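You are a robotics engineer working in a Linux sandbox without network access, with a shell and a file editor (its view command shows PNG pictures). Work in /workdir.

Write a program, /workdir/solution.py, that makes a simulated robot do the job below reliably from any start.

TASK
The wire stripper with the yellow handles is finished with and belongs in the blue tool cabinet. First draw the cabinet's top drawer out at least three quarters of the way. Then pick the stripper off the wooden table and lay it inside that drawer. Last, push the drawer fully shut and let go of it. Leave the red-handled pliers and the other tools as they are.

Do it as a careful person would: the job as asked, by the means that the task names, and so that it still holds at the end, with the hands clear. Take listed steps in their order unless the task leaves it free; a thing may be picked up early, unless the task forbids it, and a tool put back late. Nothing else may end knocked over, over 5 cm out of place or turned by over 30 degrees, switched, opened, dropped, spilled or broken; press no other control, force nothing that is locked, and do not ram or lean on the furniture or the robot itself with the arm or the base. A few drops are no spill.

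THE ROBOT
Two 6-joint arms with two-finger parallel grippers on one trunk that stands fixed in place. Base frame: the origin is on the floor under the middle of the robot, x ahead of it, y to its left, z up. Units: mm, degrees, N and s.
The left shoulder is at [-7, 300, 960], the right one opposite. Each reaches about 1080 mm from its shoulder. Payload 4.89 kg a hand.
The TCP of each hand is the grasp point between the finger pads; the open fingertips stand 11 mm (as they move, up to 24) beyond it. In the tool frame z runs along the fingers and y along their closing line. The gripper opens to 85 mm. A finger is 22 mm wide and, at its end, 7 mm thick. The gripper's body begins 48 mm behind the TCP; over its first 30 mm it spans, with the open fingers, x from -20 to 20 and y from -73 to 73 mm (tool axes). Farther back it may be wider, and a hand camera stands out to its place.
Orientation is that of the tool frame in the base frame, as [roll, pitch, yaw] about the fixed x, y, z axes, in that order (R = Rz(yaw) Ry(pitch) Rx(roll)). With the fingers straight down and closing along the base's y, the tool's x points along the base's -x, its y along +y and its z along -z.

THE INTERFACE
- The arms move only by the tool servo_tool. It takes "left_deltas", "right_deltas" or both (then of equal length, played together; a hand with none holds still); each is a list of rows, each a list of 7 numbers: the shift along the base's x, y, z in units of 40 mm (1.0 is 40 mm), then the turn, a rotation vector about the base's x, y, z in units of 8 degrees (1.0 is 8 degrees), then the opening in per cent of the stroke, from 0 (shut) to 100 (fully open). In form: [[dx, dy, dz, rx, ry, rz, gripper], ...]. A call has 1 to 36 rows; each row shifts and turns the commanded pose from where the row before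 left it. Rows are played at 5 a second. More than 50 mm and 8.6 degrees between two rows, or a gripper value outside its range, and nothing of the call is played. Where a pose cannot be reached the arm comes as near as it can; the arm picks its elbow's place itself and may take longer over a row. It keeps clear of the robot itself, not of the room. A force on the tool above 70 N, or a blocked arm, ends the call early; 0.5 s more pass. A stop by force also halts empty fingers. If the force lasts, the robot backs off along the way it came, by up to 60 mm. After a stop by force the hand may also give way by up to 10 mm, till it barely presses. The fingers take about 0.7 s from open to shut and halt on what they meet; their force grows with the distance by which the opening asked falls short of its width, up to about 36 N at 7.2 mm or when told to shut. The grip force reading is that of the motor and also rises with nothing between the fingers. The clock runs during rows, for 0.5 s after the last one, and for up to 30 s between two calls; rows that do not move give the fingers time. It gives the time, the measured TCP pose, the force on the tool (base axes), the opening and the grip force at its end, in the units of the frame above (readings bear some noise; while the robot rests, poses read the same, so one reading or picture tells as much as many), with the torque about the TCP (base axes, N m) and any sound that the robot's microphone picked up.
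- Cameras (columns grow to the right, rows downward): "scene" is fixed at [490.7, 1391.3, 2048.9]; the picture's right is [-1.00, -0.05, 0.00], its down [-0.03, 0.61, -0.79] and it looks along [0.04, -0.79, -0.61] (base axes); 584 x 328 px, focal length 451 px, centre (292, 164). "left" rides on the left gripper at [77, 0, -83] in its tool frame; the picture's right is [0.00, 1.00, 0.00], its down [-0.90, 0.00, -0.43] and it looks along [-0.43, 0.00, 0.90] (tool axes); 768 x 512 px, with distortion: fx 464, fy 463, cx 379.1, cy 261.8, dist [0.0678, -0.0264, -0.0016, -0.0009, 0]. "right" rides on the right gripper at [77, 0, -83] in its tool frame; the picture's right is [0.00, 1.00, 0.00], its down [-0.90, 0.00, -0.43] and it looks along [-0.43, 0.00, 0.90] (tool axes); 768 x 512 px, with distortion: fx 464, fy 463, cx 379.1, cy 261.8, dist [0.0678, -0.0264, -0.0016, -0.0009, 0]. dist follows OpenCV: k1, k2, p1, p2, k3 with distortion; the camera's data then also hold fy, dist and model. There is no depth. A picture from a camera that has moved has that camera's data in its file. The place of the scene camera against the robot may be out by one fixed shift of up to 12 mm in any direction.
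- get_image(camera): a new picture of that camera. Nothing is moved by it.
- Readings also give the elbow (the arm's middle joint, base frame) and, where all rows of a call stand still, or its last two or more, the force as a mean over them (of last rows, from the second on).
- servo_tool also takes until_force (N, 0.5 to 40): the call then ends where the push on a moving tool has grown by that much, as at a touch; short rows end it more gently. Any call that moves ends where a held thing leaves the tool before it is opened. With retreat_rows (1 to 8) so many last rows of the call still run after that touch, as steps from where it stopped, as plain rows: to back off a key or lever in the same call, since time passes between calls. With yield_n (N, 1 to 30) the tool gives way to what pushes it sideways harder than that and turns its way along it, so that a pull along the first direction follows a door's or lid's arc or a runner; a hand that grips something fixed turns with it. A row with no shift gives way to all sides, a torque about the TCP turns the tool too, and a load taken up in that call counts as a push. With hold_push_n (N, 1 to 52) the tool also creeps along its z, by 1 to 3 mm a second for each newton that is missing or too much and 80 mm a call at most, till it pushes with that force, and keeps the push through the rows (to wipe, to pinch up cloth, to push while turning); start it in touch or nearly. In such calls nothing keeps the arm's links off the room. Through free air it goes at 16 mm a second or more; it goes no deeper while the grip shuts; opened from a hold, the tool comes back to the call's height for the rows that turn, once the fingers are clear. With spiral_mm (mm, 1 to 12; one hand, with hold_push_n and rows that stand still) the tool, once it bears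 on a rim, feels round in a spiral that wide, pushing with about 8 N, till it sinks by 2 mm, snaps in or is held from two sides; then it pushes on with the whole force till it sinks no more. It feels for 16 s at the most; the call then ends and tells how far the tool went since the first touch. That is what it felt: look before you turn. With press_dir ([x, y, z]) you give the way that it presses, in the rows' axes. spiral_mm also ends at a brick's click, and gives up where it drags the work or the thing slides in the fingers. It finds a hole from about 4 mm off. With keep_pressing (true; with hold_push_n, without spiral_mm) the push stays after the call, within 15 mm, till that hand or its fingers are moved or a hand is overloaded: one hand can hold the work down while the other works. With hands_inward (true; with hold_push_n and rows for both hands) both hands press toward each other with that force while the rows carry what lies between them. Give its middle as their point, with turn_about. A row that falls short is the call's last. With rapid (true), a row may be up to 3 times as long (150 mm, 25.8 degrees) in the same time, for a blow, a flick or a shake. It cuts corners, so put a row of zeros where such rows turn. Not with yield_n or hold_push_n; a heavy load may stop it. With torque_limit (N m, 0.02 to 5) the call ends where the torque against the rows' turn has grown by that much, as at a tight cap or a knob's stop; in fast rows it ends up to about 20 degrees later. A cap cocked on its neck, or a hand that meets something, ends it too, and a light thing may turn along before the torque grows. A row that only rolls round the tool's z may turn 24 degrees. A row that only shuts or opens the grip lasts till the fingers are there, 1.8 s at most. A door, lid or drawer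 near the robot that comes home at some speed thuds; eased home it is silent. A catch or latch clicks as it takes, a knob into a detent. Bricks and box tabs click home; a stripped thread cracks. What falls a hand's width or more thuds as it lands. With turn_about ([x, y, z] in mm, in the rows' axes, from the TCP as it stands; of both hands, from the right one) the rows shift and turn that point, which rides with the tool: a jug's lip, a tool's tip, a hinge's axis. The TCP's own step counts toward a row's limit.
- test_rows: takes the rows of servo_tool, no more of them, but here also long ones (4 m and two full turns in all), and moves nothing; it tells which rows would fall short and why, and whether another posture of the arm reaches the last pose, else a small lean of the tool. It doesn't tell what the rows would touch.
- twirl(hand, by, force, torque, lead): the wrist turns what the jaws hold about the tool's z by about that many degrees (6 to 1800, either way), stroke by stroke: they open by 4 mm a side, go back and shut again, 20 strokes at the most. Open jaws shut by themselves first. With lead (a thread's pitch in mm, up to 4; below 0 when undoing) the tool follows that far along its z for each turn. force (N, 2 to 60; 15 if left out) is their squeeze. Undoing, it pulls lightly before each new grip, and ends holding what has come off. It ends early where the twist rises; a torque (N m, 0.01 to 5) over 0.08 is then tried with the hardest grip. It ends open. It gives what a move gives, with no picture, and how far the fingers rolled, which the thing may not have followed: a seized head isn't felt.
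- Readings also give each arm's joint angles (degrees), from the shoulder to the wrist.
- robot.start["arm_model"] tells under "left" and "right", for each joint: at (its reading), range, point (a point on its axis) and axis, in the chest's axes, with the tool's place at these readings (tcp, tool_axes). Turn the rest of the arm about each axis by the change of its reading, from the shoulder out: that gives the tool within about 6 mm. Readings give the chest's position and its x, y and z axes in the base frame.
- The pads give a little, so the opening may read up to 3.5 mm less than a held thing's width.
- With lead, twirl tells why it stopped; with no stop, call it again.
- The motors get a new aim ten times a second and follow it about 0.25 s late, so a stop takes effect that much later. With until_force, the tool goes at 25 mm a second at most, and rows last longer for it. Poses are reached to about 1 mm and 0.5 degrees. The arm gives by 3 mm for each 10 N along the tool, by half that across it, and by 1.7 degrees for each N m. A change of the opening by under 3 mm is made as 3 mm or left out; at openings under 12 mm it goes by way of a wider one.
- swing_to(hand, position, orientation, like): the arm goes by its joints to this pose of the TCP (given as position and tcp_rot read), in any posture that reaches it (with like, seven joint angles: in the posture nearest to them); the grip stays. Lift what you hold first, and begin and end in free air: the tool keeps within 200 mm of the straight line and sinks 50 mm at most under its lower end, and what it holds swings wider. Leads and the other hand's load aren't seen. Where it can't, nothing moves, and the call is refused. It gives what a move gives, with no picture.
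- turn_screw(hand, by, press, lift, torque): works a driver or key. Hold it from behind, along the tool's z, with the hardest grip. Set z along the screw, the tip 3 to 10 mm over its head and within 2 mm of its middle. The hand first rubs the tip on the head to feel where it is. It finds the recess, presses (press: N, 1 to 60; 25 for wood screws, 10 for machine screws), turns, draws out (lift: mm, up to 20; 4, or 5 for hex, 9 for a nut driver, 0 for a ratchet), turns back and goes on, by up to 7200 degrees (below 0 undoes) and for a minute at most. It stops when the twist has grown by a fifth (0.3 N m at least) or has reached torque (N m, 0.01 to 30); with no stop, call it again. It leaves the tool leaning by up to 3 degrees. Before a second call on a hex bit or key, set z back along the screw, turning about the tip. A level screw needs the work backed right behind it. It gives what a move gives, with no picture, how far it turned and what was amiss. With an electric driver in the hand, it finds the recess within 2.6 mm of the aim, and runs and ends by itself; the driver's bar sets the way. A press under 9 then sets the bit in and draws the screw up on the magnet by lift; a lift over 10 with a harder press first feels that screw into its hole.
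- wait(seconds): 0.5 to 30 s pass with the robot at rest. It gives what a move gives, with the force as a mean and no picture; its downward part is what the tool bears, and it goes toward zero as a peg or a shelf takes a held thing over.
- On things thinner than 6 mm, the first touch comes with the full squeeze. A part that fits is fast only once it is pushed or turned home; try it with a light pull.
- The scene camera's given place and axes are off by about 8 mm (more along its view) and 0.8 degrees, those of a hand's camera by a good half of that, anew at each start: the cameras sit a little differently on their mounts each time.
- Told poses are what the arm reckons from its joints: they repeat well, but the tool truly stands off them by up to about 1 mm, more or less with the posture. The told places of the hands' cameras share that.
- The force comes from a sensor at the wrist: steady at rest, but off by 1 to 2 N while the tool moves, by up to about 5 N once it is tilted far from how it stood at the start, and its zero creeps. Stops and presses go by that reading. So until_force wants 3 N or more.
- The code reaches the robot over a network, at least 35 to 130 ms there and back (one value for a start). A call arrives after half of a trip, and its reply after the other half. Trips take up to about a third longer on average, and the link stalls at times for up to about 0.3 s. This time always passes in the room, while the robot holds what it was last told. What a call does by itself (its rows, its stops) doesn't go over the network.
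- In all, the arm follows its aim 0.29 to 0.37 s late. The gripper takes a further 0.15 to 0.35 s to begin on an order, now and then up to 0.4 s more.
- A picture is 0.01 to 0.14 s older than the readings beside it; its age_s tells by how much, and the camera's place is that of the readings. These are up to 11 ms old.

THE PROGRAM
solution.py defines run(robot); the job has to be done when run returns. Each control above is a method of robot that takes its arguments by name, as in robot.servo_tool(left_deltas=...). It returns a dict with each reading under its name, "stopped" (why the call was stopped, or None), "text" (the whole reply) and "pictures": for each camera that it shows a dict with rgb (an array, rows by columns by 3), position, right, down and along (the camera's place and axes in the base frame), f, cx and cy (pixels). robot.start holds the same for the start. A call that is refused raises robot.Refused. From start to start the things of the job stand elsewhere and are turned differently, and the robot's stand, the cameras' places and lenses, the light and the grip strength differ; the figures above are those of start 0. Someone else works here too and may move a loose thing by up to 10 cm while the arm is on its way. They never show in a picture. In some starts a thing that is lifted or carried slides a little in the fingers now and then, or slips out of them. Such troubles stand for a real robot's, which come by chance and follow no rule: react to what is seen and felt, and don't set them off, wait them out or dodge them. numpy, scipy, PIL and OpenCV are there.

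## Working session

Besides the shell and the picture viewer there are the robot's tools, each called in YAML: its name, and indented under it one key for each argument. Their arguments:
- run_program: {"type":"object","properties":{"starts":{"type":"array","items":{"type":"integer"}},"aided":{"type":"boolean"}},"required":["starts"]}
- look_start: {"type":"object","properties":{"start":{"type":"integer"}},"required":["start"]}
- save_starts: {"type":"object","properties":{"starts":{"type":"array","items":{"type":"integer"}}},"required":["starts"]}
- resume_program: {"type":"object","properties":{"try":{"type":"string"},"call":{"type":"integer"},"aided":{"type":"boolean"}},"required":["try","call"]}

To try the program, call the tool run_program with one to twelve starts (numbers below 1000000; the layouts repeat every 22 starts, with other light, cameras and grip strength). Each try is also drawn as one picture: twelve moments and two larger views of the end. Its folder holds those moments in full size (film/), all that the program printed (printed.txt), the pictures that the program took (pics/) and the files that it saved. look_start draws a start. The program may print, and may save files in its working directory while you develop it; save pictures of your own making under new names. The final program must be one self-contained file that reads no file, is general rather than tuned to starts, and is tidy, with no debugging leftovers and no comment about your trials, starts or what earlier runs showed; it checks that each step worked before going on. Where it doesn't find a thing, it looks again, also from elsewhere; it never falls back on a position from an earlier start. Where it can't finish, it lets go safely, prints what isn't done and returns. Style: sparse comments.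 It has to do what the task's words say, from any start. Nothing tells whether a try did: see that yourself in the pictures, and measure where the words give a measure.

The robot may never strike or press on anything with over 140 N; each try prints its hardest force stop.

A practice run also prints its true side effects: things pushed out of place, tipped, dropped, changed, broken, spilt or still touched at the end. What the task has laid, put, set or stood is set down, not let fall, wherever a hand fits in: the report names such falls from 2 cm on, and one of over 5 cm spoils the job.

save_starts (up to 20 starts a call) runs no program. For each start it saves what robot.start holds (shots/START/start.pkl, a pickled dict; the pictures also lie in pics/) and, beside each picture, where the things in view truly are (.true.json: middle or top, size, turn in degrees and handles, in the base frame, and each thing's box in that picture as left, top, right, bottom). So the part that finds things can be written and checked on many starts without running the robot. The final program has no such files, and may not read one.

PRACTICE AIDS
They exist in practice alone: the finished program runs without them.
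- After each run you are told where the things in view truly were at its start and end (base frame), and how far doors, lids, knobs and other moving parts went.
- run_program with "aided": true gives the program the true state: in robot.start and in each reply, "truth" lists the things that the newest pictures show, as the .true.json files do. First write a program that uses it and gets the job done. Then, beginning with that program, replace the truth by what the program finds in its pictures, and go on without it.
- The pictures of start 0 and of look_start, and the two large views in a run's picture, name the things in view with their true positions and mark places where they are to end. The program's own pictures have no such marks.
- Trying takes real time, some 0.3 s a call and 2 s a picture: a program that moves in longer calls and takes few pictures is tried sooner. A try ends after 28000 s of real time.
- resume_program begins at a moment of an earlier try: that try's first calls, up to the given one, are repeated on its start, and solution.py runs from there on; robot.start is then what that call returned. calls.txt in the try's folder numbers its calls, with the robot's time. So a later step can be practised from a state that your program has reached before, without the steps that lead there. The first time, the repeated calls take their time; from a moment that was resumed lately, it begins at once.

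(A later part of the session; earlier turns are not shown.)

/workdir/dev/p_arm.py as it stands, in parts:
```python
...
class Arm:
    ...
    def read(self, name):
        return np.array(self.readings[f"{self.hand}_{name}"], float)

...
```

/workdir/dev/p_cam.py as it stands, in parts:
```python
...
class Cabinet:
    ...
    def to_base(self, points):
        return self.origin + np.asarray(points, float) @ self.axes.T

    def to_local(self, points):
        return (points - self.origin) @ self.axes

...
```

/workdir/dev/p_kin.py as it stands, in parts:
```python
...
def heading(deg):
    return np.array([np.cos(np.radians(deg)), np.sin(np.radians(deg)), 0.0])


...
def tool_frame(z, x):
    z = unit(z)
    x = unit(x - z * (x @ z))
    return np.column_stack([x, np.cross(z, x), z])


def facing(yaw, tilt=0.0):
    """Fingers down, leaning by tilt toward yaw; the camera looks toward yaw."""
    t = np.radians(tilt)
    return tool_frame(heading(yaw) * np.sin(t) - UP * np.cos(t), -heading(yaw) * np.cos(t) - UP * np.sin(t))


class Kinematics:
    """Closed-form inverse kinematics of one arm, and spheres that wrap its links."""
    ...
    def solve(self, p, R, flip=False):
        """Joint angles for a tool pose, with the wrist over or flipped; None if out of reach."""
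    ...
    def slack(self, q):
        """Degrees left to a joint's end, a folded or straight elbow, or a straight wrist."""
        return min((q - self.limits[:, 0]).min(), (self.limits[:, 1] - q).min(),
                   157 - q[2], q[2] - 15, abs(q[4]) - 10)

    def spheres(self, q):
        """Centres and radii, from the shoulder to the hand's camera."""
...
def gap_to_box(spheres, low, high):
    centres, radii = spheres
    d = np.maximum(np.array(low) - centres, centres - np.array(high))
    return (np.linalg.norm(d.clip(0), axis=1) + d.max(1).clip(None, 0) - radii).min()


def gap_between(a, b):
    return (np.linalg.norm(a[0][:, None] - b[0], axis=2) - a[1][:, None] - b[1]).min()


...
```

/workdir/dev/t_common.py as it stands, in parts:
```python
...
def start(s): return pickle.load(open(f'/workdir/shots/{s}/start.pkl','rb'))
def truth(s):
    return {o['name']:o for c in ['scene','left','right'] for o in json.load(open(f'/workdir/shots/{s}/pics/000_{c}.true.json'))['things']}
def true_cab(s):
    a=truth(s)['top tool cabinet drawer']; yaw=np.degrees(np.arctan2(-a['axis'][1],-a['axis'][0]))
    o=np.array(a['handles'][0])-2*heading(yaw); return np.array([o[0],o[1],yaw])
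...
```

```bash
cd /workdir; cat dev/p_arm.py dev/p_job1.py dev/p_log.py dev/p_run.py; cat dev/t_common.py dev/geo.py dev/mont.py
```

```text
class Trouble(Exception):
    """A step did not work."""


def eased(distance, step):
    """Shares of a way, one a row, that gather speed and lose it again."""
    rows = 1
    while True:
        speeds = np.minimum(np.minimum(np.arange(rows) + 0.7, np.arange(rows)[::-1] + 0.7) / 3, 1)
        if speeds.sum() * step >= distance:
            return np.cumsum(speeds) / speeds.sum()
        rows += 1


class Arm:
    def __init__(self, robot, hand, readings):
        self.robot, self.hand, self.readings = robot, hand, readings
        self.kin = Kinematics(robot.start, hand)
        self.opening = 100.0
        self.shift = mount_error(View(robot.start["pictures"][hand]), self.p, self.R)
        self.rest = np.array([370.0, -self.kin.side * 500, 1300.0]), facing(0)

    def read(self, name):
        return np.array(self.readings[f"{self.hand}_{name}"], float)

    @property
    def p(self):
        return self.read("position")

    @property
    def R(self):
        return Rotation.from_euler("xyz", self.read("tcp_rot"), degrees=True).as_matrix()

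    @property
    def q(self):
        return np.delete(self.read("joint angles"), 2)

    @property
    def gap(self):
        return float(self.read("finger_gap"))

    def look(self):
        return View(self.robot.get_image(camera=self.hand)["pictures"][self.hand], self.shift)

    def play(self, shifts, turns=None, **options):
        """Plays rows of shifts (mm) and turns (degrees); returns why they stopped, or None."""
        turns = np.zeros_like(shifts) if turns is None else turns
        rows = np.column_stack([shifts / 40, turns / 8, np.full(len(shifts), self.opening)]).tolist()
        for i in range(0, len(rows), 36):
            reply = self.robot.servo_tool(**{f"{self.hand}_deltas": rows[i:i + 36]}, **options)
            self.readings.update(reply)
            LOG(self, options, reply)
            if reply["stopped"]:
                return reply["stopped"]
        return None

    def slide(self, way, step, **options):
        """Shifts the commanded pose, so that it also serves in contact."""
        shares = np.diff(eased(np.linalg.norm(way), step), prepend=0)
        return self.play(np.outer(shares, way), **options)

    def feel(self, way, force, step=4.0):
        rows = int(np.linalg.norm(way) / step) + 1
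        return self.play(np.tile(way / rows, (rows, 1)), until_force=force)

    def grip(self, width):
        self.opening = float(np.clip(100 * width / STROKE, 0, 100))
        return self.play(np.zeros((4, 3)))

    def route(self, p, R, step):
        """Poses along a straight line, rolling the way round that the wrist allows."""
        p0, R0 = self.p, self.R
        lean = Rotation.align_vectors([R[:, 2]], [R0[:, 2]])[0]
        x, y, _ = (lean.as_matrix() @ R0).T @ R[:, 0]
        short = np.arctan2(y, x)
        for roll in (short, short - np.copysign(2 * np.pi, short)):
            angle = np.degrees(np.hypot(roll, lean.magnitude()))
            shares = eased(max(np.linalg.norm(p - p0), angle * step / min(8.0, step / 3)), step)
            poses = [(p0 + t * (p - p0), Rotation.from_rotvec(t * lean.as_rotvec()) * Rotation.from_matrix(R0)
                      * Rotation.from_rotvec(t * roll * UP)) for t in [0, *shares]]
            qs = [self.kin.solve(at, turned.as_matrix(), self.q[4] < 0) for at, turned in poses]
            if all(q is not None and self.kin.slack(q) > -1 for q in qs[1:]) and qs[0] is not None:
                if np.abs(np.diff(qs, axis=0)).max() < 60:
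                    return poses
        raise Trouble(f"the {self.hand} hand has no straight way to {np.round(p)}")

    def go(self, p, R=None, step=45.0):
        poses = self.route(np.asarray(p, float), self.R if R is None else R, step)
        turns = [(b * a.inv()).as_rotvec(degrees=True) for (_, a), (_, b) in zip(poses, poses[1:])]
        stopped = self.play(np.diff([at for at, _ in poses], axis=0), np.array(turns))
        if stopped or np.linalg.norm(self.p - p) > 8:
            raise Trouble(f"the {self.hand} hand did not get to {np.round(p)}: {stopped}")

    def rise(self, z, step=45.0):
        if self.p[2] < z - 5:
            self.go([*self.p[:2], z], step=step)

    def swing(self, p, R, flip):
        q = self.kin.solve(p, R, flip)
        if q is None:
            return False
        try:
            reply = self.robot.swing_to(hand=self.hand, position=p.tolist(), like=np.insert(q, 2, 0).tolist(),
                                        orientation=Rotation.from_matrix(R).as_euler("xyz", degrees=True).tolist())
        except self.robot.Refused as e:
            print('REFUSED', e)
            return False
        self.readings.update(reply)
        LOG(self, 'swing', reply)
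        return not reply["stopped"] and np.linalg.norm(self.p - p) < 8 and (self.q[4] < 0) == flip


class Job:
    def __init__(self, robot):
        self.robot = robot
        readings = dict(robot.start)
        self.left, self.right = Arm(robot, "left", readings), Arm(robot, "right", readings)
        self.cabinet = None
        self.slide = 0.0
        self.puller = self.pull_grip = self.pull_R = None

    def room(self, arm, p, R, flip=False, slide=None):
        """Least clearance in mm of an arm at a pose, with joint slack counted in; the other arm rests."""
        q = arm.kin.solve(p, R, flip)
        if q is None:
            return -np.inf
        other = self.right if arm is self.left else self.left
        spheres = arm.kin.spheres(q)
        local = self.cabinet.to_local(spheres[0]), spheres[1]
        slide = self.slide if slide is None else slide
        return min(3 * arm.kin.slack(q), gap_to_robot(spheres, other.kin.spheres(other.kin.solve(*other.rest))),
                   2 * gap_to_box(local, [0, -HALF_WIDTH, 0], [DEPTH, HALF_WIDTH, TOP]),
                   2 * gap_to_box(local, [-slide, -320, DRAWER_FLOOR - 20], [0, 320, PULL_TOPS[-1]]))

    def park(self, arm):
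        if arm.q[4] > 0:
            arm.rise(1200)
            arm.go(*arm.rest)
            return
        for height in (1200, 1280):
            arm.rise(height)
            for lower in (0, 80):
                if arm.swing(arm.rest[0] - lower * UP, arm.rest[1], False):
                    return
        raise Trouble(f"the {arm.hand} arm cannot turn its wrist back")

    def view_pose(self, arm, target, distance, yaw):
        """A free pose whose camera sees the target from that far, above the fingers in the picture."""
        for tilt, skew in sorted(product((0, 10, 20, 30), range(-60, 61, 20)), key=lambda c: 3 * c[0] + abs(c[1])):
            R = facing(yaw + skew, tilt)
            p = target - R @ (distance * unit([-0.25, 0, 1]) + CAMERA)
            if self.room(arm, p, R) > 30:
                return p, R
        raise Trouble(f"the {arm.hand} hand cannot look at {np.round(target)}")

    def look_at(self, target, distance, yaw):
        arm = self.left
        p, R = self.view_pose(arm, target, distance, yaw)
        arm.rise(min(p[2], TOP + 60))
        if arm.p[2] > p[2] + 100:
            arm.go([*p[:2], arm.p[2] - 80], R)
        arm.go(p, R)
        return arm.look()

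    def find_cabinet(self):
        pictures = self.robot.start["pictures"]
        views = [View(pictures["scene"])] + [View(pictures[a.hand], a.shift) for a in (self.left, self.right)]
        self.cabinet, share = fit_cabinet(views)
        print('cab', self.cabinet.origin, self.cabinet.yaw, share)
        self.park(self.right)
        for yaw in (0, 45, -45):
            if share > 0.3:
                break
            self.left.rise(1250)
            self.left.go([450, 150, 1250], facing(yaw, 15))
            views.append(self.left.look())
            self.cabinet, share = fit_cabinet(views)
        if share <= 0.3:
            raise Trouble("the cabinet was not found")
        views.append(self.look_at(self.cabinet.to_base([0, 120, PULL_Z]), 430, self.cabinet.yaw))
        self.cabinet, share = fit_cabinet(views)
        print('cab', self.cabinet.origin, self.cabinet.yaw, share)
        self.park(self.left)

    def plan_pull(self):
        """The arm, the place along the pull and the level hand that leave most room all the way out."""
        def score(plan):
            arm, along, skew, side = plan
            R = self.level_hand(skew, side)
            worst = np.inf
            for inward, slide in ((8, 0), (-DRAW - 40, DRAW), (8 - DRAW, DRAW), (8 - DRAW / 2, DRAW / 2), (-55, 0)):
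                worst = min(worst, self.room(arm, self.cabinet.to_base([inward, along, PULL_Z]), R, True, slide))
                if worst < 0:
                    return worst
            for inward in (-55, -DRAW - 40):
                worst = min(worst, 2 * self.room(arm, self.cabinet.to_base([inward, along, 1200]), R, True))
            return min(worst, 70) - 0.5 * abs(skew) - 0.02 * abs(along)

        best = max(product((self.right, self.left), range(-240, 241, 60), range(-30, 31, 10), (1, -1)), key=score)
        print('plan', best[0].hand, best[1:], score(best))
        if score(best) < -10:
            raise Trouble("no arm can draw the drawer out")
        self.puller, along, skew, side = best
        self.pull_grip = self.cabinet.to_base([8, along, PULL_Z])
        self.pull_R = self.level_hand(skew, side)

    def level_hand(self, skew, side):
        return tool_frame(heading(self.cabinet.yaw + skew), side * heading(self.cabinet.yaw + skew + 90))

    def face_pull(self, back):
        """Brings the open hand before the pull, that far from where it will grip."""
        arm = self.puller
        before = self.pull_grip - (self.slide + back) * self.cabinet.inward
        arm.opening = 65.0
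        if not any(arm.swing(np.array([*before[:2], z]), self.pull_R, True) for z in (1200, 1280, 1130)):
            raise Trouble("the arm cannot turn its wrist toward the drawer")
        arm.go(before, self.pull_R)

    def clamp_pull(self):
        arm = self.puller
        arm.grip(0)
        arm.play(np.zeros((3, 3)), yield_n=4)
        return abs(arm.gap - LIP) < 5

    def leave_pull(self):
        arm = self.puller
        arm.grip(55)
        arm.go(arm.p - 48 * self.cabinet.inward, step=20)
        self.park(arm)

    def open_drawer(self):
        arm, inward = self.puller, self.cabinet.inward
        self.face_pull(60)
        if not arm.feel(85 * inward, 5):
            raise Trouble("the fingers did not meet the drawer's front")
        reach = max((arm.p + arm.R @ [x, 0, 20] - self.cabinet.origin) @ inward for x in (-9, 9))
        print('touch', reach - FRONT)
        if abs(reach - FRONT) > 18:
            raise Trouble("the drawer's front is not where it was seen")
        self.cabinet.origin += (reach - FRONT) * inward
        arm.slide(-6 * inward, 6)
        if not self.clamp_pull():
            raise Trouble("the fingers did not close on the pull")
        self.pull_grip = arm.p
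        arm.slide(-25 * inward, 4, yield_n=6)
        arm.slide((25 - DRAW) * inward, 16, yield_n=6)
        way = self.pull_grip - arm.p
        self.slide = float(way @ inward)
        print('pulled', way, np.degrees(np.arctan2(way[1], way[0])))
        self.leave_pull()

    def shut_drawer(self):
        arm, inward = self.puller, self.cabinet.inward
        self.face_pull(48)
        arm.go(self.pull_grip - self.slide * inward, self.pull_R, step=12)
        if not self.clamp_pull():
            raise Trouble("the fingers did not close on the pull")
        arm.slide((self.slide - 25) * inward, 16, yield_n=6)
        arm.feel(40 * inward, 28, 2.5)
        self.slide = float((self.pull_grip - arm.p) @ inward)
        print('shut', self.slide)
        self.leave_pull()


def LOG(arm, options, reply):
    print(f"t{reply['time']} {arm.hand[0]} {np.round(arm.p, 1).tolist()} {arm.read('tcp_rot').tolist()} F{arm.read('contact_force').tolist()} g{arm.gap} q{arm.q.round().astype(int).tolist()} {options or ''} {reply['stopped'] or ''}",
          *[l for l in reply['text'].split('\n') if not l.startswith(('left', 'right', 'time', 'chest', 'stopped'))])


def run(robot):
    job = Job(robot)
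    job.find_cabinet()
    job.plan_pull()
    job.open_drawer()
    c = job.cabinet
    job.look_at(c.to_base([150 - job.slide, 130, DRAWER_FLOOR]), 340, c.yaw)
    job.look_at(c.to_base([-70, 530, TABLE_TOP]), 380, c.yaw)
    job.park(job.left)
    job.shut_drawer()
    job.look_at(c.to_base([0, 120, PULL_Z]), 430, c.yaw)
import pickle,json,sys,time
for p in ['p_head','p_kin','p_cam']: exec(open(f'/workdir/dev/{p}.py').read())
np.set_printoptions(suppress=True,precision=1,linewidth=200)
def start(s): return pickle.load(open(f'/workdir/shots/{s}/start.pkl','rb'))
def truth(s):
    return {o['name']:o for c in ['scene','left','right'] for o in json.load(open(f'/workdir/shots/{s}/pics/000_{c}.true.json'))['things']}
def true_cab(s):
    a=truth(s)['top tool cabinet drawer']; yaw=np.degrees(np.arctan2(-a['axis'][1],-a['axis'][0]))
    o=np.array(a['handles'][0])-2*heading(yaw); return np.array([o[0],o[1],yaw])
def pose(st,h): return np.array(st[h+'_position']),Rotation.from_euler('xyz',st[h+'_tcp_rot'],degrees=True).as_matrix()
def views(s):
    st=start(s); out=[View(st['pictures']['scene'])]
    for h in['left','right']:
        out.append(View(st['pictures'][h],mount_error(View(st['pictures'][h]),*pose(st,h))))
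    return out
import json,cv2,numpy as np
def load(path):
    c=json.load(open(path+'.json')); c={k:(np.array(v) if isinstance(v,list) else v) for k,v in c.items()}
    c['rgb']=cv2.imread(path+'.png')[:,:,::-1].copy(); return c
def Kd(c): return np.array([[c['f'],0,c['cx']],[0,c.get('fy',c['f']),c['cy']],[0,0,1.]]), np.array(c.get('dist',np.zeros(5)),float)
def ray(c,uv):
    K,d=Kd(c); n=cv2.undistortPoints(np.array(uv,float).reshape(-1,1,2),K,d).reshape(-1,2)
    r=n[:,:1]*c['right']+n[:,1:]*c['down']+c['along']; return r/np.linalg.norm(r,axis=1,keepdims=True)
def proj(c,P):
    K,d=Kd(c); Q=(np.array(P,float).reshape(-1,3)-c['position'])@np.array([c['right'],c['down'],c['along']]).T
    return cv2.projectPoints(Q,np.zeros(3),np.zeros(3),K,d)[0].reshape(-1,2)
def tri(obs):
    A=np.zeros((3,3));b=np.zeros(3)
    for c,uv in obs:
        r=ray(c,uv)[0];M=np.eye(3)-np.outer(r,r);A+=M;b+=M@c['position']
    p=np.linalg.solve(A,b); return p.round(1),[np.round(proj(c,p)[0]-uv,1) for c,uv in obs]
def plane(c,uv,ax,val):
    r=ray(c,uv); return c['position']+r*((val-c['position'][ax])/r[:,ax])[:,None]
def crop(c,x0,y0,x1,y1,k=4):
    im=cv2.resize(c['rgb'][y0:y1,x0:x1,::-1],None,fx=k,fy=k,interpolation=cv2.INTER_CUBIC)
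    im=(255*(im/255.)**0.7).astype(np.uint8)
    for x in range((x0+19)//20*20,x1,20): cv2.putText(im,str(x),(int((x-x0+.5)*k),12),0,0.4,(0,255,0)); cv2.line(im,(int((x-x0+.5)*k),0),(int((x-x0+.5)*k),20),(0,255,0))
    for y in range((y0+19)//20*20,y1,20): cv2.putText(im,str(y),(0,int((y-y0+.5)*k)),0,0.4,(0,255,0)); cv2.line(im,(0,int((y-y0+.5)*k)),(20,int((y-y0+.5)*k)),(0,255,0))
    return im
def ortho(c,x0,x1,y0,y1,z,k=2):
    xs=np.arange(x1,x0,-1/k); ys=np.arange(y1,y0,-1/k)
    X,Y=np.meshgrid(xs,ys,indexing='ij'); P=np.stack([X,Y,np.full_like(X,z)],-1).reshape(-1,3)
    uv=proj(c,P).astype(np.float32).reshape(*X.shape,2)
    im=cv2.remap(c['rgb'][:,:,::-1].copy(),uv[...,0],uv[...,1],cv2.INTER_LINEAR)
    im=(255*(im/255.)**0.6).astype(np.uint8)
    for x in range(int(x0)//50*50+50,int(x1),50): cv2.putText(im,str(x),(0,int((x1-x)*k)),0,0.4,(0,255,0)); cv2.line(im,(0,int((x1-x)*k)),(30,int((x1-x)*k)),(0,255,0))
    for y in range(int(y0)//50*50+50,int(y1),50): cv2.putText(im,str(y),(int((y1-y)*k),12),0,0.4,(0,255,0)); cv2.line(im,(int((y1-y)*k),0),(int((y1-y)*k),30),(0,255,0))
    return im
import cv2,sys,numpy as np
def mont(files,out,cols=3,w=640,labels=None):
    ims=[]
    for i,f in enumerate(files):
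        im=cv2.imread(f) if isinstance(f,str) else f
        im=cv2.resize(im,(w,int(im.shape[0]*w/im.shape[1])),interpolation=cv2.INTER_AREA)
        cv2.putText(im,str(labels[i]) if labels else str(i),(5,20),0,0.7,(0,255,0),2)
        ims.append(im)
    h=max(i.shape[0] for i in ims)
    ims=[cv2.copyMakeBorder(i,0,h-i.shape[0],0,0,0) for i in ims]
    while len(ims)%cols: ims.append(np.zeros_like(ims[0]))
    cv2.imwrite(out,np.vstack([np.hstack(ims[i:i+cols]) for i in range(0,len(ims),cols)]))
if __name__=='__main__':
    mont(sys.argv[4:],sys.argv[1],int(sys.argv[2]),int(sys.argv[3]),[f.split('/')[-1][:-4] for f in sys.argv[4:]])
```

```bash
cd /workdir; cat runs/006_start2/printed.txt | cut -c1-260; ls runs/006_start2/pics; tail -n 12 runs/006_start19/printed.txt | cut -c1-300
```

```text
cab [829.78607563 362.53655009   0.        ] 45.13684682422699 0.6919326716860883
t3.2 r [474.2, 10.0, 1200.1] [-180.0, 0.0, 180.0] F[-0.1, -0.1, -0.8] g85.2 q[33, 13, 67, 80, 90, 33]  
t7.0 r [369.4, -499.7, 1300.3] [179.9, 0.0, 180.0] F[0.4, 0.6, -0.9] g85.2 q[-39, -21, 83, 62, 90, -39]  
t10.1 l [724.4, 427.2, 1249.1] [-179.9, -0.1, -134.8] F[-0.4, 0.0, 0.0] g85.2 q[-12, 26, 41, 68, 90, 33]  
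cab [829.79983999 361.48511088   0.        ] 45.143965471708 0.6395338232750896
t15.0 l [370.6, 500.0, 1300.7] [179.7, 0.1, 179.9] F[-0.1, -0.1, 0.1] g85.2 q[-39, -21, 83, 62, 90, -39]  
plan left (0, -30, -1) 54.86533479473212
t20.0 l [793.5, 325.1, 1199.5] [-89.8, -0.1, -75.1] F[-3.1, 4.6, 7.2] g85.2 q[3, 16, 84, 10, -108, -90] swing 
t22.8 l [792.2, 324.4, 915.9] [-90.0, 0.2, -74.6] F[-3.0, 4.8, 7.6] g55.2 q[3, 35, 103, 48, -108, -90]  
t26.9 l [833.7, 365.5, 915.8] [-90.1, 0.3, -74.6] F[-4.1, 4.0, 7.9] g55.2 q[-2, 38, 97, 45, -104, -90] {'until_force': 5} stopped in row 18 (left hand): the force on the tool changed by as much as was asked; the commanded pose now lies on the row's line, as fa
touch -5.57287890501205
t28.3 l [829.8, 360.8, 915.8] [-90.1, 0.3, -74.5] F[-2.8, 4.8, 6.8] g55.2 q[-1, 38, 98, 46, -104, -90]  
t30.4 l [829.7, 360.6, 916.1] [-89.9, 0.3, -74.6] F[-3.3, 4.3, 9.0] g23.6 q[-1, 38, 98, 46, -104, -90]  
t31.8 l [829.7, 360.7, 916.1] [-89.8, 0.3, -74.6] F[-2.9, 4.5, 7.2] g23.6 q[-1, 38, 98, 46, -104, -90] {'yield_n': 4} 
t34.4 l [813.1, 344.0, 916.1] [-89.5, 0.3, -74.5] F[-0.6, 5.6, 7.0] g23.6 q[1, 37, 100, 48, -106, -90] {'yield_n': 6} 
t39.3 l [607.4, 138.2, 916.1] [-89.1, 0.3, -74.2] F[-1.3, 9.4, 6.9] g23.6 q[31, 30, 113, 55, -137, -91] {'yield_n': 6} 
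pulled [222.3 222.5   0. ] 45.025762489052056
t41.9 l [607.3, 138.0, 916.1] [-89.0, 0.3, -74.2] F[-2.7, 5.1, 7.1] g55.2 q[31, 30, 113, 55, -137, -91]  
t43.7 l [573.5, 103.4, 915.8] [-89.5, 0.4, -74.6] F[-2.9, 5.0, 6.9] g55.2 q[37, 30, 112, 54, -143, -91]  
t46.2 l [573.6, 103.4, 1200.6] [-89.6, 0.5, -74.6] F[-2.9, 5.0, 6.3] g55.2 q[37, 9, 93, 12, -143, -91]  
t51.7 l [369.8, 499.7, 1299.7] [-179.9, 0.2, -179.8] F[0.0, 0.0, 0.2] g55.2 q[-39, -21, 83, 62, 90, -39] swing 
t54.5 l [614.4, 328.8, 1220.3] [179.8, -0.5, -135.3] F[-0.3, 0.3, -0.1] g55.2 q[-4, 9, 69, 77, 90, 40]  
t56.5 l [613.7, 329.3, 1099.3] [-179.9, 0.4, -134.8] F[0.0, 0.2, 0.2] g55.2 q[-4, 7, 89, 96, 90, 41]  
t59.7 l [389.1, 670.2, 1045.8] [-179.7, -0.2, -134.9] F[0.1, 0.4, 0.3] g55.2 q[-56, -12, 115, 103, 90, -11]  
t62.0 l [389.3, 670.3, 1199.7] [-179.8, -0.1, -134.9] F[-0.1, 0.1, -0.3] g55.2 q[-56, -13, 93, 80, 90, -11]  
t64.5 l [370.2, 500.1, 1299.9] [179.7, -0.1, -179.5] F[0.2, -0.1, -0.1] g55.2 q[-39, -21, 83, 62, 90, -38]  
t70.0 l [573.5, 103.9, 1200.2] [-90.1, -0.1, -74.9] F[-2.8, 4.9, 6.7] g55.2 q[37, 9, 92, 12, -142, -90] swing 
t72.6 l [574.7, 103.9, 915.4] [-90.0, -0.1, -74.8] F[-3.2, 4.6, 6.9] g55.2 q[37, 30, 112, 53, -142, -90]  
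t74.7 l [608.2, 137.6, 916.3] [-90.1, -0.1, -74.9] F[-3.0, 4.7, 6.8] g55.2 q[31, 30, 113, 53, -136, -90]  
t76.9 l [608.2, 137.6, 916.0] [-89.7, 0.2, -74.9] F[-3.2, 4.8, 6.6] g23.6 q[31, 30, 113, 54, -136, -90]  
t78.3 l [608.2, 137.6, 916.0] [-89.5, 0.2, -74.8] F[-2.6, 4.2, 6.7] g23.6 q[31, 30, 113, 54, -136, -91] {'yield_n': 4} 
t83.2 l [812.3, 341.9, 915.9] [-89.5, 0.2, -75.5] F[-4.4, 0.3, 6.5] g23.6 q[0, 36, 101, 48, -105, -90] {'yield_n': 6} 
t87.2 l [830.6, 360.1, 915.9] [-89.5, 0.2, -76.3] F[-6.6, -0.1, 6.6] g23.6 q[-2, 38, 99, 47, -102, -90] {'until_force': 28} stopped in row 17 (left hand): the force on the tool changed by as much as was asked; the commanded pose now lies on the row's line, as 
shut -0.2094662769362319
t90.0 l [830.6, 360.1, 915.9] [-89.3, 0.3, -76.3] F[-2.9, 4.7, 6.5] g55.2 q[-2, 38, 99, 47, -102, -90]  
t91.8 l [796.2, 326.9, 916.4] [-90.2, 0.2, -75.4] F[-3.2, 5.0, 6.6] g55.2 q[2, 35, 103, 48, -107, -90]  
t94.3 l [796.4, 327.2, 1200.0] [-90.3, 0.2, -75.4] F[-3.0, 4.9, 6.1] g55.2 q[2, 17, 83, 9, -107, -90]  
t99.1 l [370.1, 499.9, 1300.3] [-180.0, -0.1, -179.8] F[0.2, -0.3, -0.9] g55.2 q[-39, -21, 83, 62, 90, -39] swing 
t102.1 l [721.4, 422.4, 1249.9] [179.8, 0.0, -134.9] F[-0.3, -0.1, -0.5] g55.2 q[-12, 26, 42, 67, 90, 33]  
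000_left.json
000_left.png
000_right.json
000_right.png
000_scene.json
000_scene.png
005_left.json
005_left.png
027_left.json
027_left.png
030_left.json
030_left.png
050_left.json
050_left.png
  File "solution.py", line 532, in leave_pull
    self.park(arm)
    ~~~~~~~~~^^^^^
  File "solution.py", line 444, in park
    arm.rise(height)
    ~~~~~~~~^^^^^^^^
  File "solution.py", line 399, in rise
    self.go([*self.p[:2], z], step=step)
    ~~~~~~~^^^^^^^^^^^^^^^^^^^^^^^^^^^^^
  File "solution.py", line 395, in go
    raise Trouble(f"the {self.hand} hand did not get to {np.round(p)}: {stopped}")
<run_path>.Trouble: the right hand did not get to [ 232.  -82. 1200.]: None
```

```bash
cd /workdir; python3 dev/mont.py dev/m.png 4 450 $(for s in $(seq 0 21); do echo shots/$s/pics/000_scene.png; done); ls runs/006_start2
```

```text
calls.txt
film
film.png
pics
printed.txt
solution.py
```

View /workdir/dev/m.png

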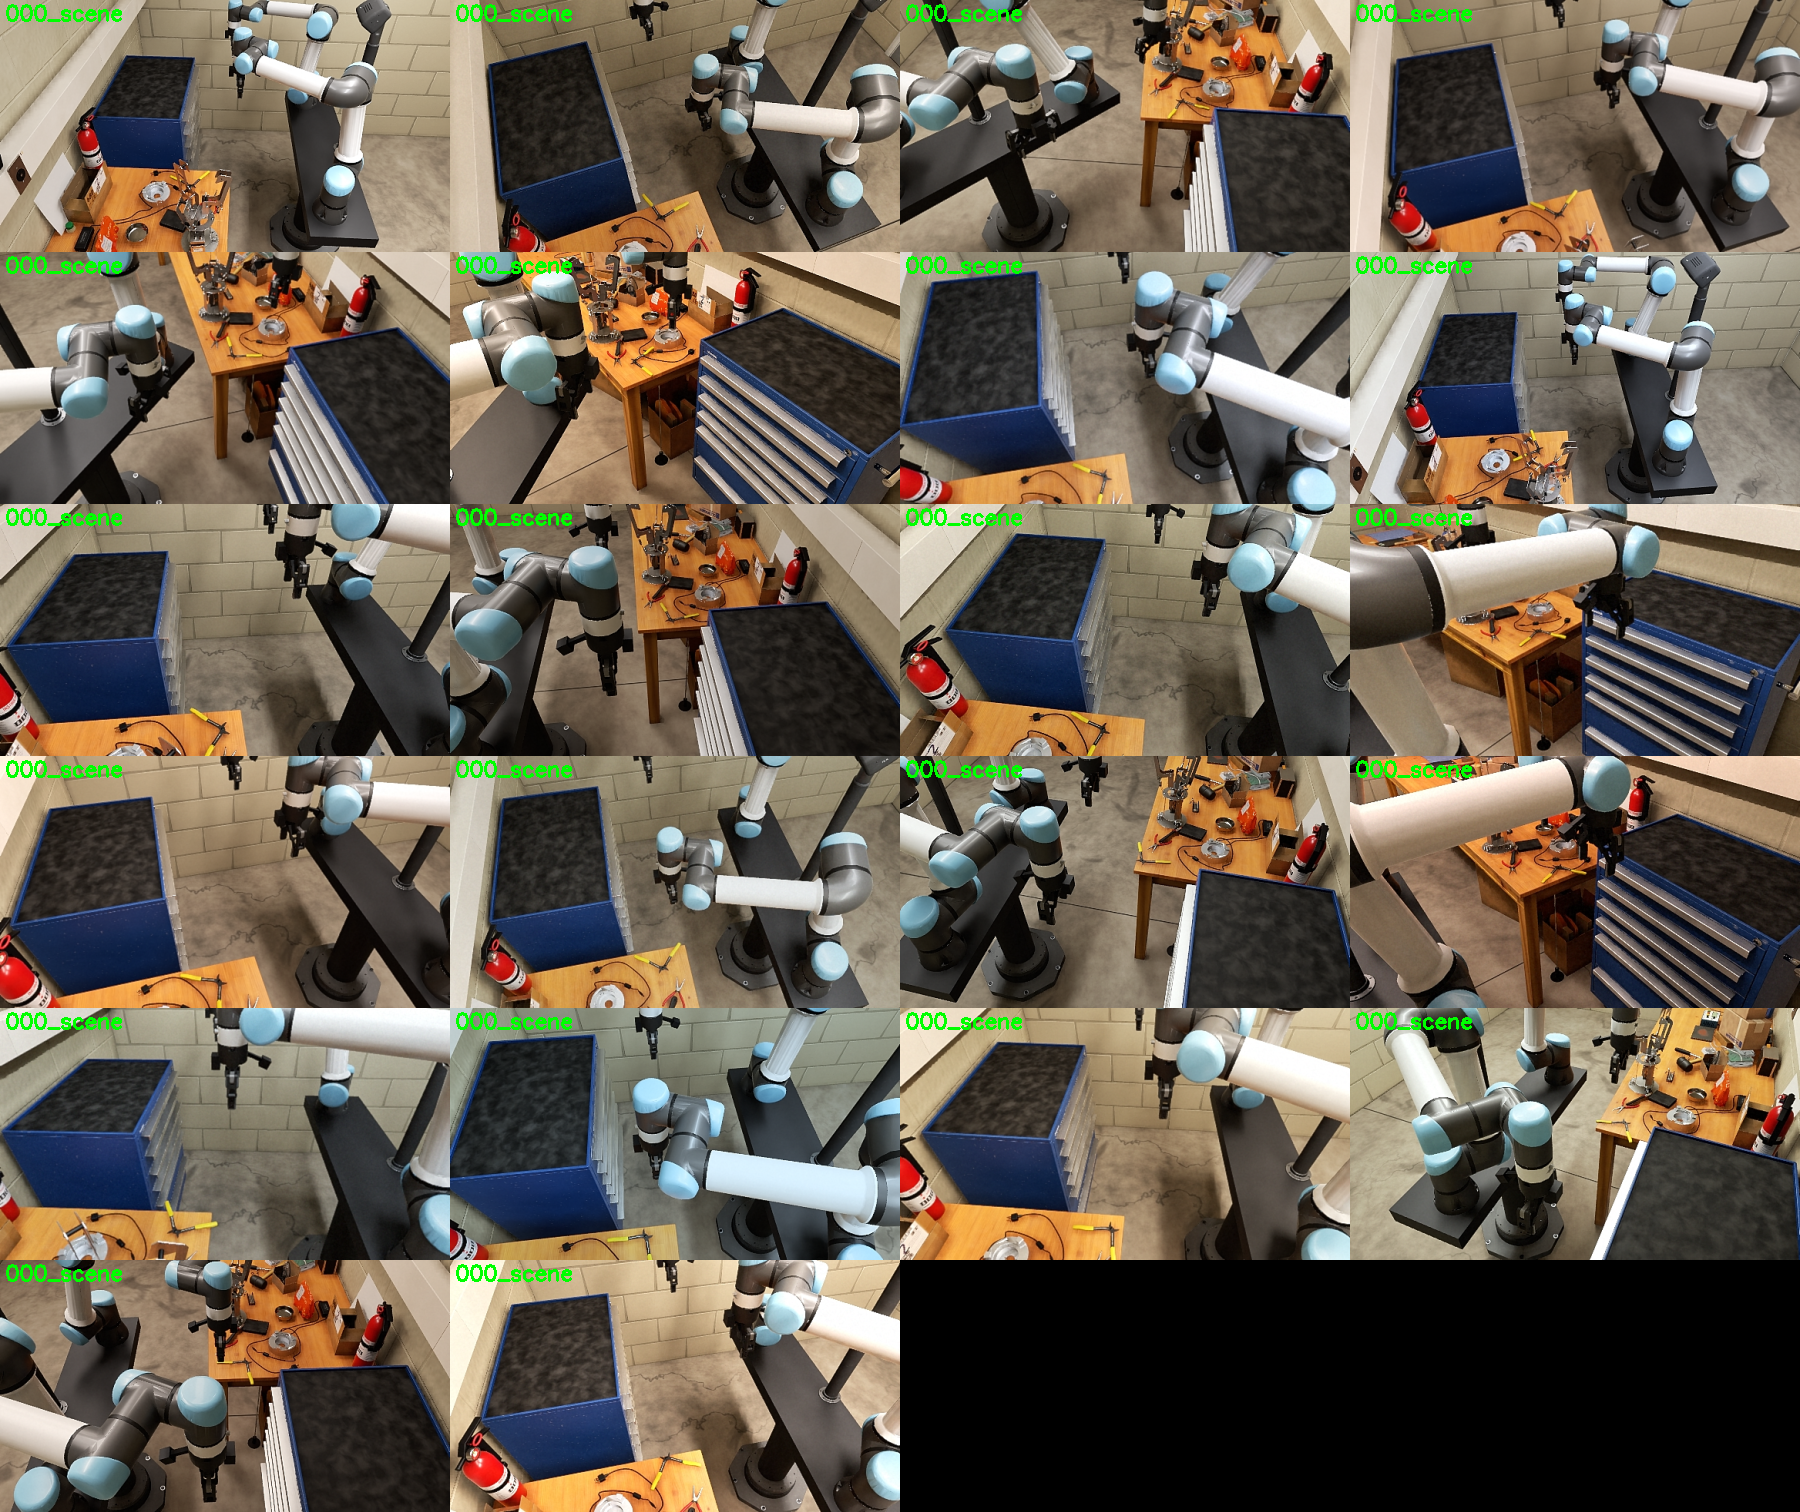

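```bash
cd /workdir; python3 dev/mont.py dev/m.png 2 768 runs/006_start2/pics/027_left.png runs/006_start2/pics/030_left.png runs/006_start2/pics/005_left.png runs/006_start2/pics/050_left.png; grep -v '^ ' runs/006_start19/printed.txt | cut -c1-200; python3 - <<'E'
exec(open('/workdir/dev/t_common.py').read())
for s in range(22):
    c=true_cab(s); t=truth(s)
    k=[n for n in t if 'stripper' in n]
    cab=Cabinet(*c)
    o=t[k[0]]
    print(s,c,cab.to_local(np.array(o.get('middle',o.get('top')))),o.get('turn'),o.get('size'))
print(o)
E
```

```text
cab [ 588.94984011 -319.1737478     0.        ] 0.15118003140531044 0.6299938035586957
t3.1 r [465.5, -548.5, 1200.0] [-179.8, 0.3, 180.0] F[0.6, 0.2, -0.8] g85.1 q[-36, -11, 92, 81, 90, -36]  
t5.0 r [370.0, -500.3, 1300.0] [180.0, 0.0, -180.0] F[0.5, -0.2, -0.8] g85.1 q[-39, -21, 83, 62, 90, -39]  
t7.2 l [508.6, -170.0, 1239.3] [-179.9, 10.0, 160.4] F[-0.2, 0.7, -0.3] g85.1 q[44, 33, 36, 78, 94, 24]  
cab [ 588.85502709 -322.04287776    0.        ] 0.17183962166434386 0.6273087734085872
t13.4 l [370.0, 500.0, 1299.8] [-179.8, 0.1, 179.5] F[-0.3, 0.4, 0.3] g85.1 q[-39, -21, 83, 62, 90, -40]  
plan right (240, 10, 1) 32.38451253873522
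t18.4 r [536.1, -82.8, 1199.8] [90.1, 0.0, 100.2] F[0.0, -2.8, -2.2] g85.1 q[30, -4, 106, 12, -110, -90] swing 
t20.9 r [535.8, -81.8, 915.7] [90.0, 0.0, 100.2] F[0.3, -3.0, -2.1] g55.2 q[30, 22, 128, 60, -110, -90]  
t25.1 r [598.4, -81.6, 915.9] [90.0, 0.0, 100.2] F[-1.0, -3.0, -2.6] g55.2 q[26, 26, 121, 57, -106, -90] {'until_force': 5} stopped in row 18 (right hand): the force on the tool changed by as much as 
touch -1.4723073265232074
t26.4 r [592.7, -81.9, 915.7] [90.1, 0.0, 100.2] F[0.1, -2.7, -2.7] g55.2 q[26, 25, 122, 57, -106, -90]  
t28.6 r [592.8, -81.9, 917.2] [89.1, 0.1, 100.2] F[0.5, -2.9, 0.0] g23.2 q[26, 25, 122, 58, -106, -90]  
t30.1 r [592.9, -81.9, 917.2] [88.9, 0.2, 100.2] F[0.2, -3.5, 1.8] g23.2 q[26, 26, 122, 59, -106, -90] {'yield_n': 4} 
t32.5 r [568.5, -81.9, 917.3] [88.9, 0.2, 100.2] F[1.3, -5.0, 1.2] g23.2 q[28, 24, 125, 60, -108, -91] {'yield_n': 6} 
t37.4 r [277.9, -81.9, 916.8] [88.8, 0.1, 100.1] F[2.9, -3.6, -2.0] g23.7 q[67, 14, 142, 69, -147, -92] {'yield_n': 6} 
pulled [315.    0.    0.4] 0.0
t39.4 r [277.0, -82.2, 916.9] [89.2, 0.2, 100.1] F[0.4, -3.3, -2.6] g54.7 q[67, 14, 142, 68, -147, -91]  
t41.1 r [231.6, -81.9, 916.9] [89.3, 0.2, 100.1] F[0.1, -3.2, -2.4] g54.7 q[76, 15, 141, 68, -156, -92]  
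t41.9 r [231.7, -81.9, 916.8] [89.3, 0.2, 100.1] F[0.3, -3.2, -2.3] g54.7 q[76, 15, 141, 68, -156, -92]  
Traceback (most recent call last):
<run_path>.Trouble: the right hand did not get to [ 232.  -82. 1200.]: NoneTraceback (most recent call last):
  File "<stdin>", line 7, in <module>
  File "<string>", line 74, in to_local
TypeError: unsupported operand type(s) for -: 'NoneType' and 'float'
```

View /workdir/dev/m.png

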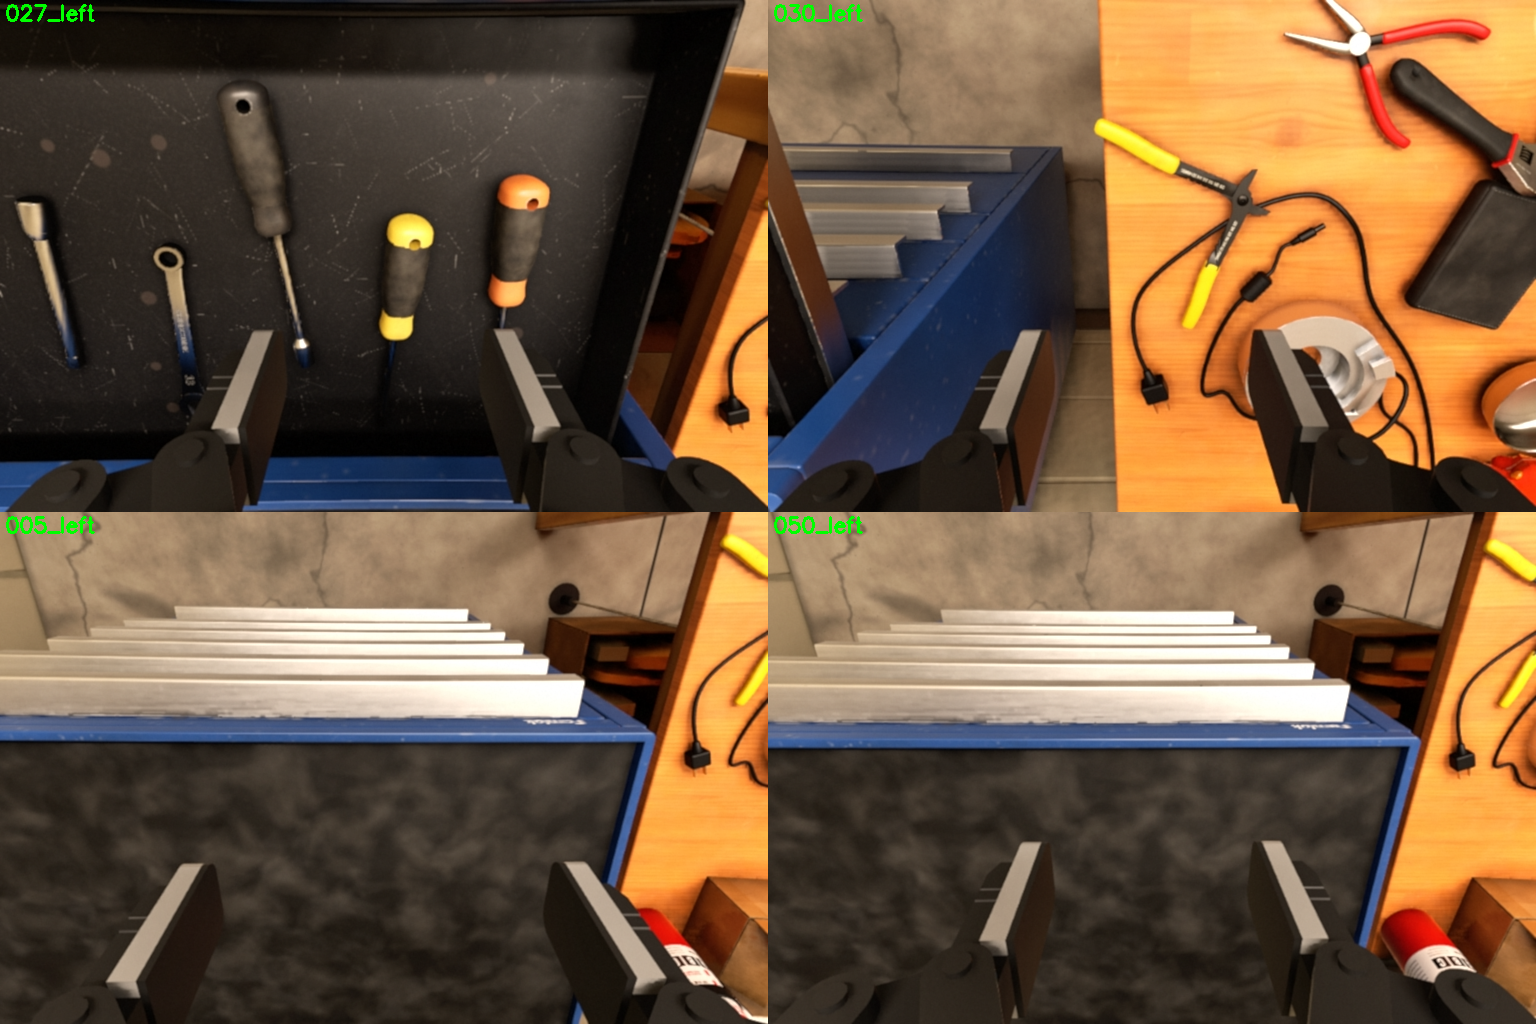

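```bash
cd /workdir; tail -n 6 runs/006_start19/calls.txt | cut -c1-250; cat > solution.py <<'E'
import numpy as np
def run(robot):
    print(robot.start['right_position'], robot.start['right_joint angles'])
    for name, rows in [('up', [[0,0,.25,0,0,0,65]]*4+[[0,0,1,0,0,0,65]]*6),
                       ('up+fwd', [[.1,0,.25,0,0,0,65]]*4+[[.5,0,1,0,0,0,65]]*6),
                       ('right', [[0,-.25,.25,0,0,0,65]]*4+[[0,-.5,1,0,0,0,65]]*6),
                       ('fwd', [[.25,0,0,0,0,0,65]]*4)]:
        r = robot.test_rows(right_deltas=rows)
        print(name, {k: v for k, v in r.items() if k != 'pictures'})
E
```

```text
11 30.1 s servo_tool
12 32.5 s servo_tool
13 37.4 s servo_tool
14 39.4 s servo_tool
15 41.1 s servo_tool
16 41.9 s servo_tool
```

resume_program:
  try: "006_start19"
  call: 15

```text
start 19: the program ran to its end; ended at 41 s after 4 calls; force stops 0; side effects: none; picture: runs/007_start19/film.png
truly, at the start (base frame, mm): top tool cabinet drawer middle [751.0, -320.0, 872.0], slid to 0.0 (shut 0.0, open 375.0); wire stripper middle [419.0, 224.0, 766.0], turned -157.0 degrees; stripper handle middle [504.0, 173.0, 765.0], turned to 90.0 degrees (shut 7.0, open 105.0)
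truly, at the end (base frame, mm): top tool cabinet drawer middle [437.0, -320.0, 872.0], slid to 314.1 (shut 0.0, open 375.0); wire stripper middle [419.0, 224.0, 766.0], turned -157.0 degrees; top tool cabinet drawer inside top [527.0, -320.0, 852.0], turned -90.0 degrees; medium claw finger middle [388.0, 563.0, 1069.0], turned to 0.0 degrees (shut 26.0, open -9.0); short claw finger middle [526.0, 520.0, 1074.0], turned to 0.0 degrees (shut 26.0, open -9.0); cross screwdriver middle [527.0, -100.0, 867.0], turned 0.0 degrees; long claw finger middle [496.0, 667.0, 1062.0], turned to 0.0 degrees (shut 26.0, open -9.0); nut driver middle [477.0, -276.0, 867.0], turned 7.0 degrees; flat screwdriver middle [561.0, -188.0, 867.0], turned -6.0 degrees; claw hub middle [468.0, 576.0, 956.0], slid to -0.0 (shut -16.0, open 5.0); stripper handle middle [504.0, 173.0, 765.0], turned to 90.0 degrees (shut 7.0, open 105.0); spanner middle [567.0, -364.0, 856.0], turned -2.0 degrees
truly, parts that move: top tool cabinet drawer slides from 0 (shut) to 375 (open) mm: 0 at the start, 0 to 314.1 on the way, 314.1 at the end; stripper handle turns from 7 (shut) to 105 (open) degrees: 90 at the start, 90 to 90 on the way, 90 at the end; medium claw finger turns from 26 (shut) to -9 (open) degrees: 0 at the start, 0 to 0 on the way, 0 at the end; short claw finger turns from 26 (shut) to -9 (open) degrees: 0 at the start, 0 to 0 on the way, 0 at the end; long claw finger turns from 26 (shut) to -9 (open) degrees: 0 at the start, 0 to 0 on the way, 0 at the end; claw hub slides from -16 (shut) to 5 (open) mm: -0 at the start, -0 to -0 on the way, -0 at the end; second tool cabinet drawer slides from 0 (shut) to 375 (open) mm: 0 at the start, 0 to 0 on the way, 0 at the end; third tool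 cabinet drawer slides from 0 (shut) to 375 (open) mm: 0 at the start, 0 to 0 on the way, 0 at the end
[231.7, -81.9, 916.5] [76.4, 14.7, 0.0, 141.1, 67.6, -156.3, -91.8]
up {'stopped': None, 'text': "right hand would fall short: row 1, 2, 3, 4, 5, 6, 7, 8, 9, 10 (row 1: the arm would meet the robot's body; short by 10.0 mm and 0.0 degrees; another posture of the arm reaches the last pose)", 'right hand would fall short': "row 1, 2, 3, 4, 5, 6, 7, 8, 9, 10 (row 1: the arm would meet the robot's body; short by 10.0 mm and 0.0 degrees; another posture of the arm reaches the last pose)"}
up+fwd {'stopped': None, 'text': 'every row is in reach', 'every row is in reach': ''}
right {'stopped': None, 'text': 'every row is in reach', 'every row is in reach': ''}
fwd {'stopped': None, 'text': 'every row is in reach', 'every row is in reach': ''}
```

```bash
cd /workdir; cat > dev/t19.py <<'E'
exec(open('/workdir/dev/t_common.py').read())
st=start(19); kin=Kinematics(st,'right'); kl=Kinematics(st,'left')
oth=kl.spheres(kl.solve(np.array([370,500,1300.]),facing(0)))
head = np.vstack([np.linspace([-56, 0, 800], [-35, 0, 1450], 18), [-10, 0, 1560]]), np.array([32] * 18 + [110])
def terms(q):
    c,r=sp=kin.spheres(q)
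    d=np.linalg.norm(c[:,None]-head[0],axis=2)-r[:,None]-head[1]
    i=np.unravel_index(d.argmin(),d.shape)
    return dict(plate=round(gap_to_box((c[3:], r[3:]), [-115, -560, 0], [185, 560, 800])),pole=(round(d.min()),i[0],c[i[0]].round()),other=round(gap_between(sp,oth)),self=round(gap_between((c[25:],r[25:]),(c[:10],r[:10]))),slack=round(kin.slack(q)))
print(terms(np.array([76.4, 14.7, 141.1, 67.6, -156.3, -91.8])))
cab=Cabinet(*true_cab(19))
for along in (60,120,180,240,270):
  for skew in (-20,-10,0,10,20,30):
    R=tool_frame(heading(skew),heading(skew+90))
    out=[]
    for inward,z in ((8-300,915),(-330,915),(-330,1000)):
        q=kin.solve(cab.to_base([inward,along,z]),R,True)
        if q is None: out.append(None); continue
        t=terms(q); out.append((t['plate'],t['pole'][0],t['self'],t['slack']))
    print(along,skew,out)
for s in range(22):
    c=true_cab(s); t=truth(s); cab=Cabinet(*c)
    o=t['wire stripper']; 
    print(s,c,cab.to_local(np.array(o['centre'] if 'centre' in o else o[[k for k in o if k in('middle','position','center')][0]])),[v for k,v in o.items() if 'yaw' in k or 'turn' in k])
print(o)
E
python3 dev/t19.py
```

```text
{'plate': 70, 'pole': (57, np.int64(27), array([  -6., -125.,  914.])), 'other': 242, 'self': 146, 'slack': 14}
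60 -20 [(71, 127, 97, 5), (71, 111, 91, -4), (108, 110, 90, -4)]
60 -10 [(71, 161, 47, -1), (71, 148, 52, 0), (108, 148, 54, 7)]
60 0 [None, None, None]
60 10 [None, None, None]
60 20 [None, None, None]
60 30 [None, None, None]
120 -20 [(71, 79, 149, -3), None, None]
120 -10 [(71, 107, 115, 10), (71, 91, 118, 1), (108, 90, 126, 1)]
120 0 [(71, 145, 68, 3), (71, 132, 76, 3), (108, 132, 75, 9)]
120 10 [(71, 188, 10, -5), (71, 175, 19, -4), (108, 174, 17, 3)]
120 20 [None, None, None]
120 30 [None, None, None]
180 -20 [None, (-44, -17, 140, -7), (41, 9, 141, -7)]
180 -10 [(71, 59, 165, 4), (71, 36, 167, -3), (108, 35, 182, -3)]
180 0 [(71, 92, 130, 13), (71, 75, 133, 9), (108, 75, 145, 9)]
180 10 [(71, 133, 88, 6), (71, 118, 94, 6), (108, 117, 93, 12)]
180 20 [(71, 175, 35, -2), (71, 160, 40, -1), (108, 159, 38, 6)]
180 30 [None, None, None]
240 -20 [None, (-44, -28, 172, -4), (41, -9, 175, -4)]
240 -10 [(71, 26, 209, 0), (71, -8, 211, -6), (108, -10, 227, -6)]
240 0 [(71, 46, 180, 12), (71, 21, 183, 5), (108, 20, 203, 5)]
240 10 [(71, 82, 145, 16), (71, 62, 148, 16), (108, 62, 162, 18)]
240 20 [(71, 123, 109, 9), (71, 104, 112, 9), (108, 103, 111, 14)]
240 30 [(71, 165, 63, 3), (71, 144, 63, 2), (108, 142, 62, 8)]
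270 -20 [None, (-44, -33, 185, -3), (41, 1, 190, -3)]
270 -10 [(71, 19, 228, -2), (71, -19, 230, -7), (108, -20, 245, -7)]
270 0 [(71, 28, 202, 10), (71, -2, 204, 4), (108, -4, 221, 4)]
270 10 [(71, 59, 170, 21), (71, 36, 172, 17), (108, 35, 195, 17)]
270 20 [(71, 99, 136, 14), (71, 78, 138, 14), (108, 76, 146, 19)]
270 30 [(71, 141, 99, 8), (71, 120, 99, 8), (108, 119, 98, 13)]
0 [ 736. -320.   -0.] [-75. 557. 766.] [-123.0]
1 [ 736. -320.   -0.] [-96. 535. 766.] [-165.0]
2 [817.6 364.6  45. ] [-74.4 550.1 766. ] [-68.0]
3 [ 786. -320.   -0.] [-108.  529.  766.] [-135.0]
4 [781.6 329.6  45. ] [-64.5 544.5 766. ] [35.0]
5 [817.6 365.6  45. ] [-101.9  559.3  766. ] [-36.0]
6 [ 786. -320.   -0.] [-101.  536.  766.] [-25.0]
7 [ 736. -320.   -0.] [-68. 550. 766.] [-70.0]
8 [ 836. -320.   -0.] [-125.  524.  766.] [-36.0]
9 [ 786. -320.   -0.] [-31. 537. 768.] [13.0]
10 [ 836. -270.   -0.] [-44. 524. 766.] [-17.0]
11 [ 786. -320.   -0.] [-61. 542. 768.] [-161.0]
12 [ 836. -320.   -0.] [-42. 533. 766.] [-19.0]
13 [ 736. -320.   -0.] [-155.  532.  766.] [-129.0]
14 [ 836. -320.   -0.] [-154.  554.  766.] [13.0]
15 [ 736. -320.   -0.] [-48. 529. 768.] [-150.0]
16 [ 836. -270.   -0.] [-176.  553.  766.] [-160.0]
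17 [ 736. -320.   -0.] [-71. 519. 766.] [4.0]
18 [ 786. -270.   -0.] [-140.  542.  766.] [6.0]
19 [ 586. -320.   -0.] [-167.  544.  766.] [-157.0]
20 [ 736. -320.   -0.] [-115.  574.  766.] [-177.0]
21 [ 736. -370.   -0.] [-68. 541. 768.] [61.0]
{'name': 'wire stripper', 'centre': [668.0, 171.0, 768.0], 'size': [157.0, 25.0, 11.0], 'yaw': 61.0, 'tilt': 2, 'foot_top_z': [759.0, 776.0]}
```

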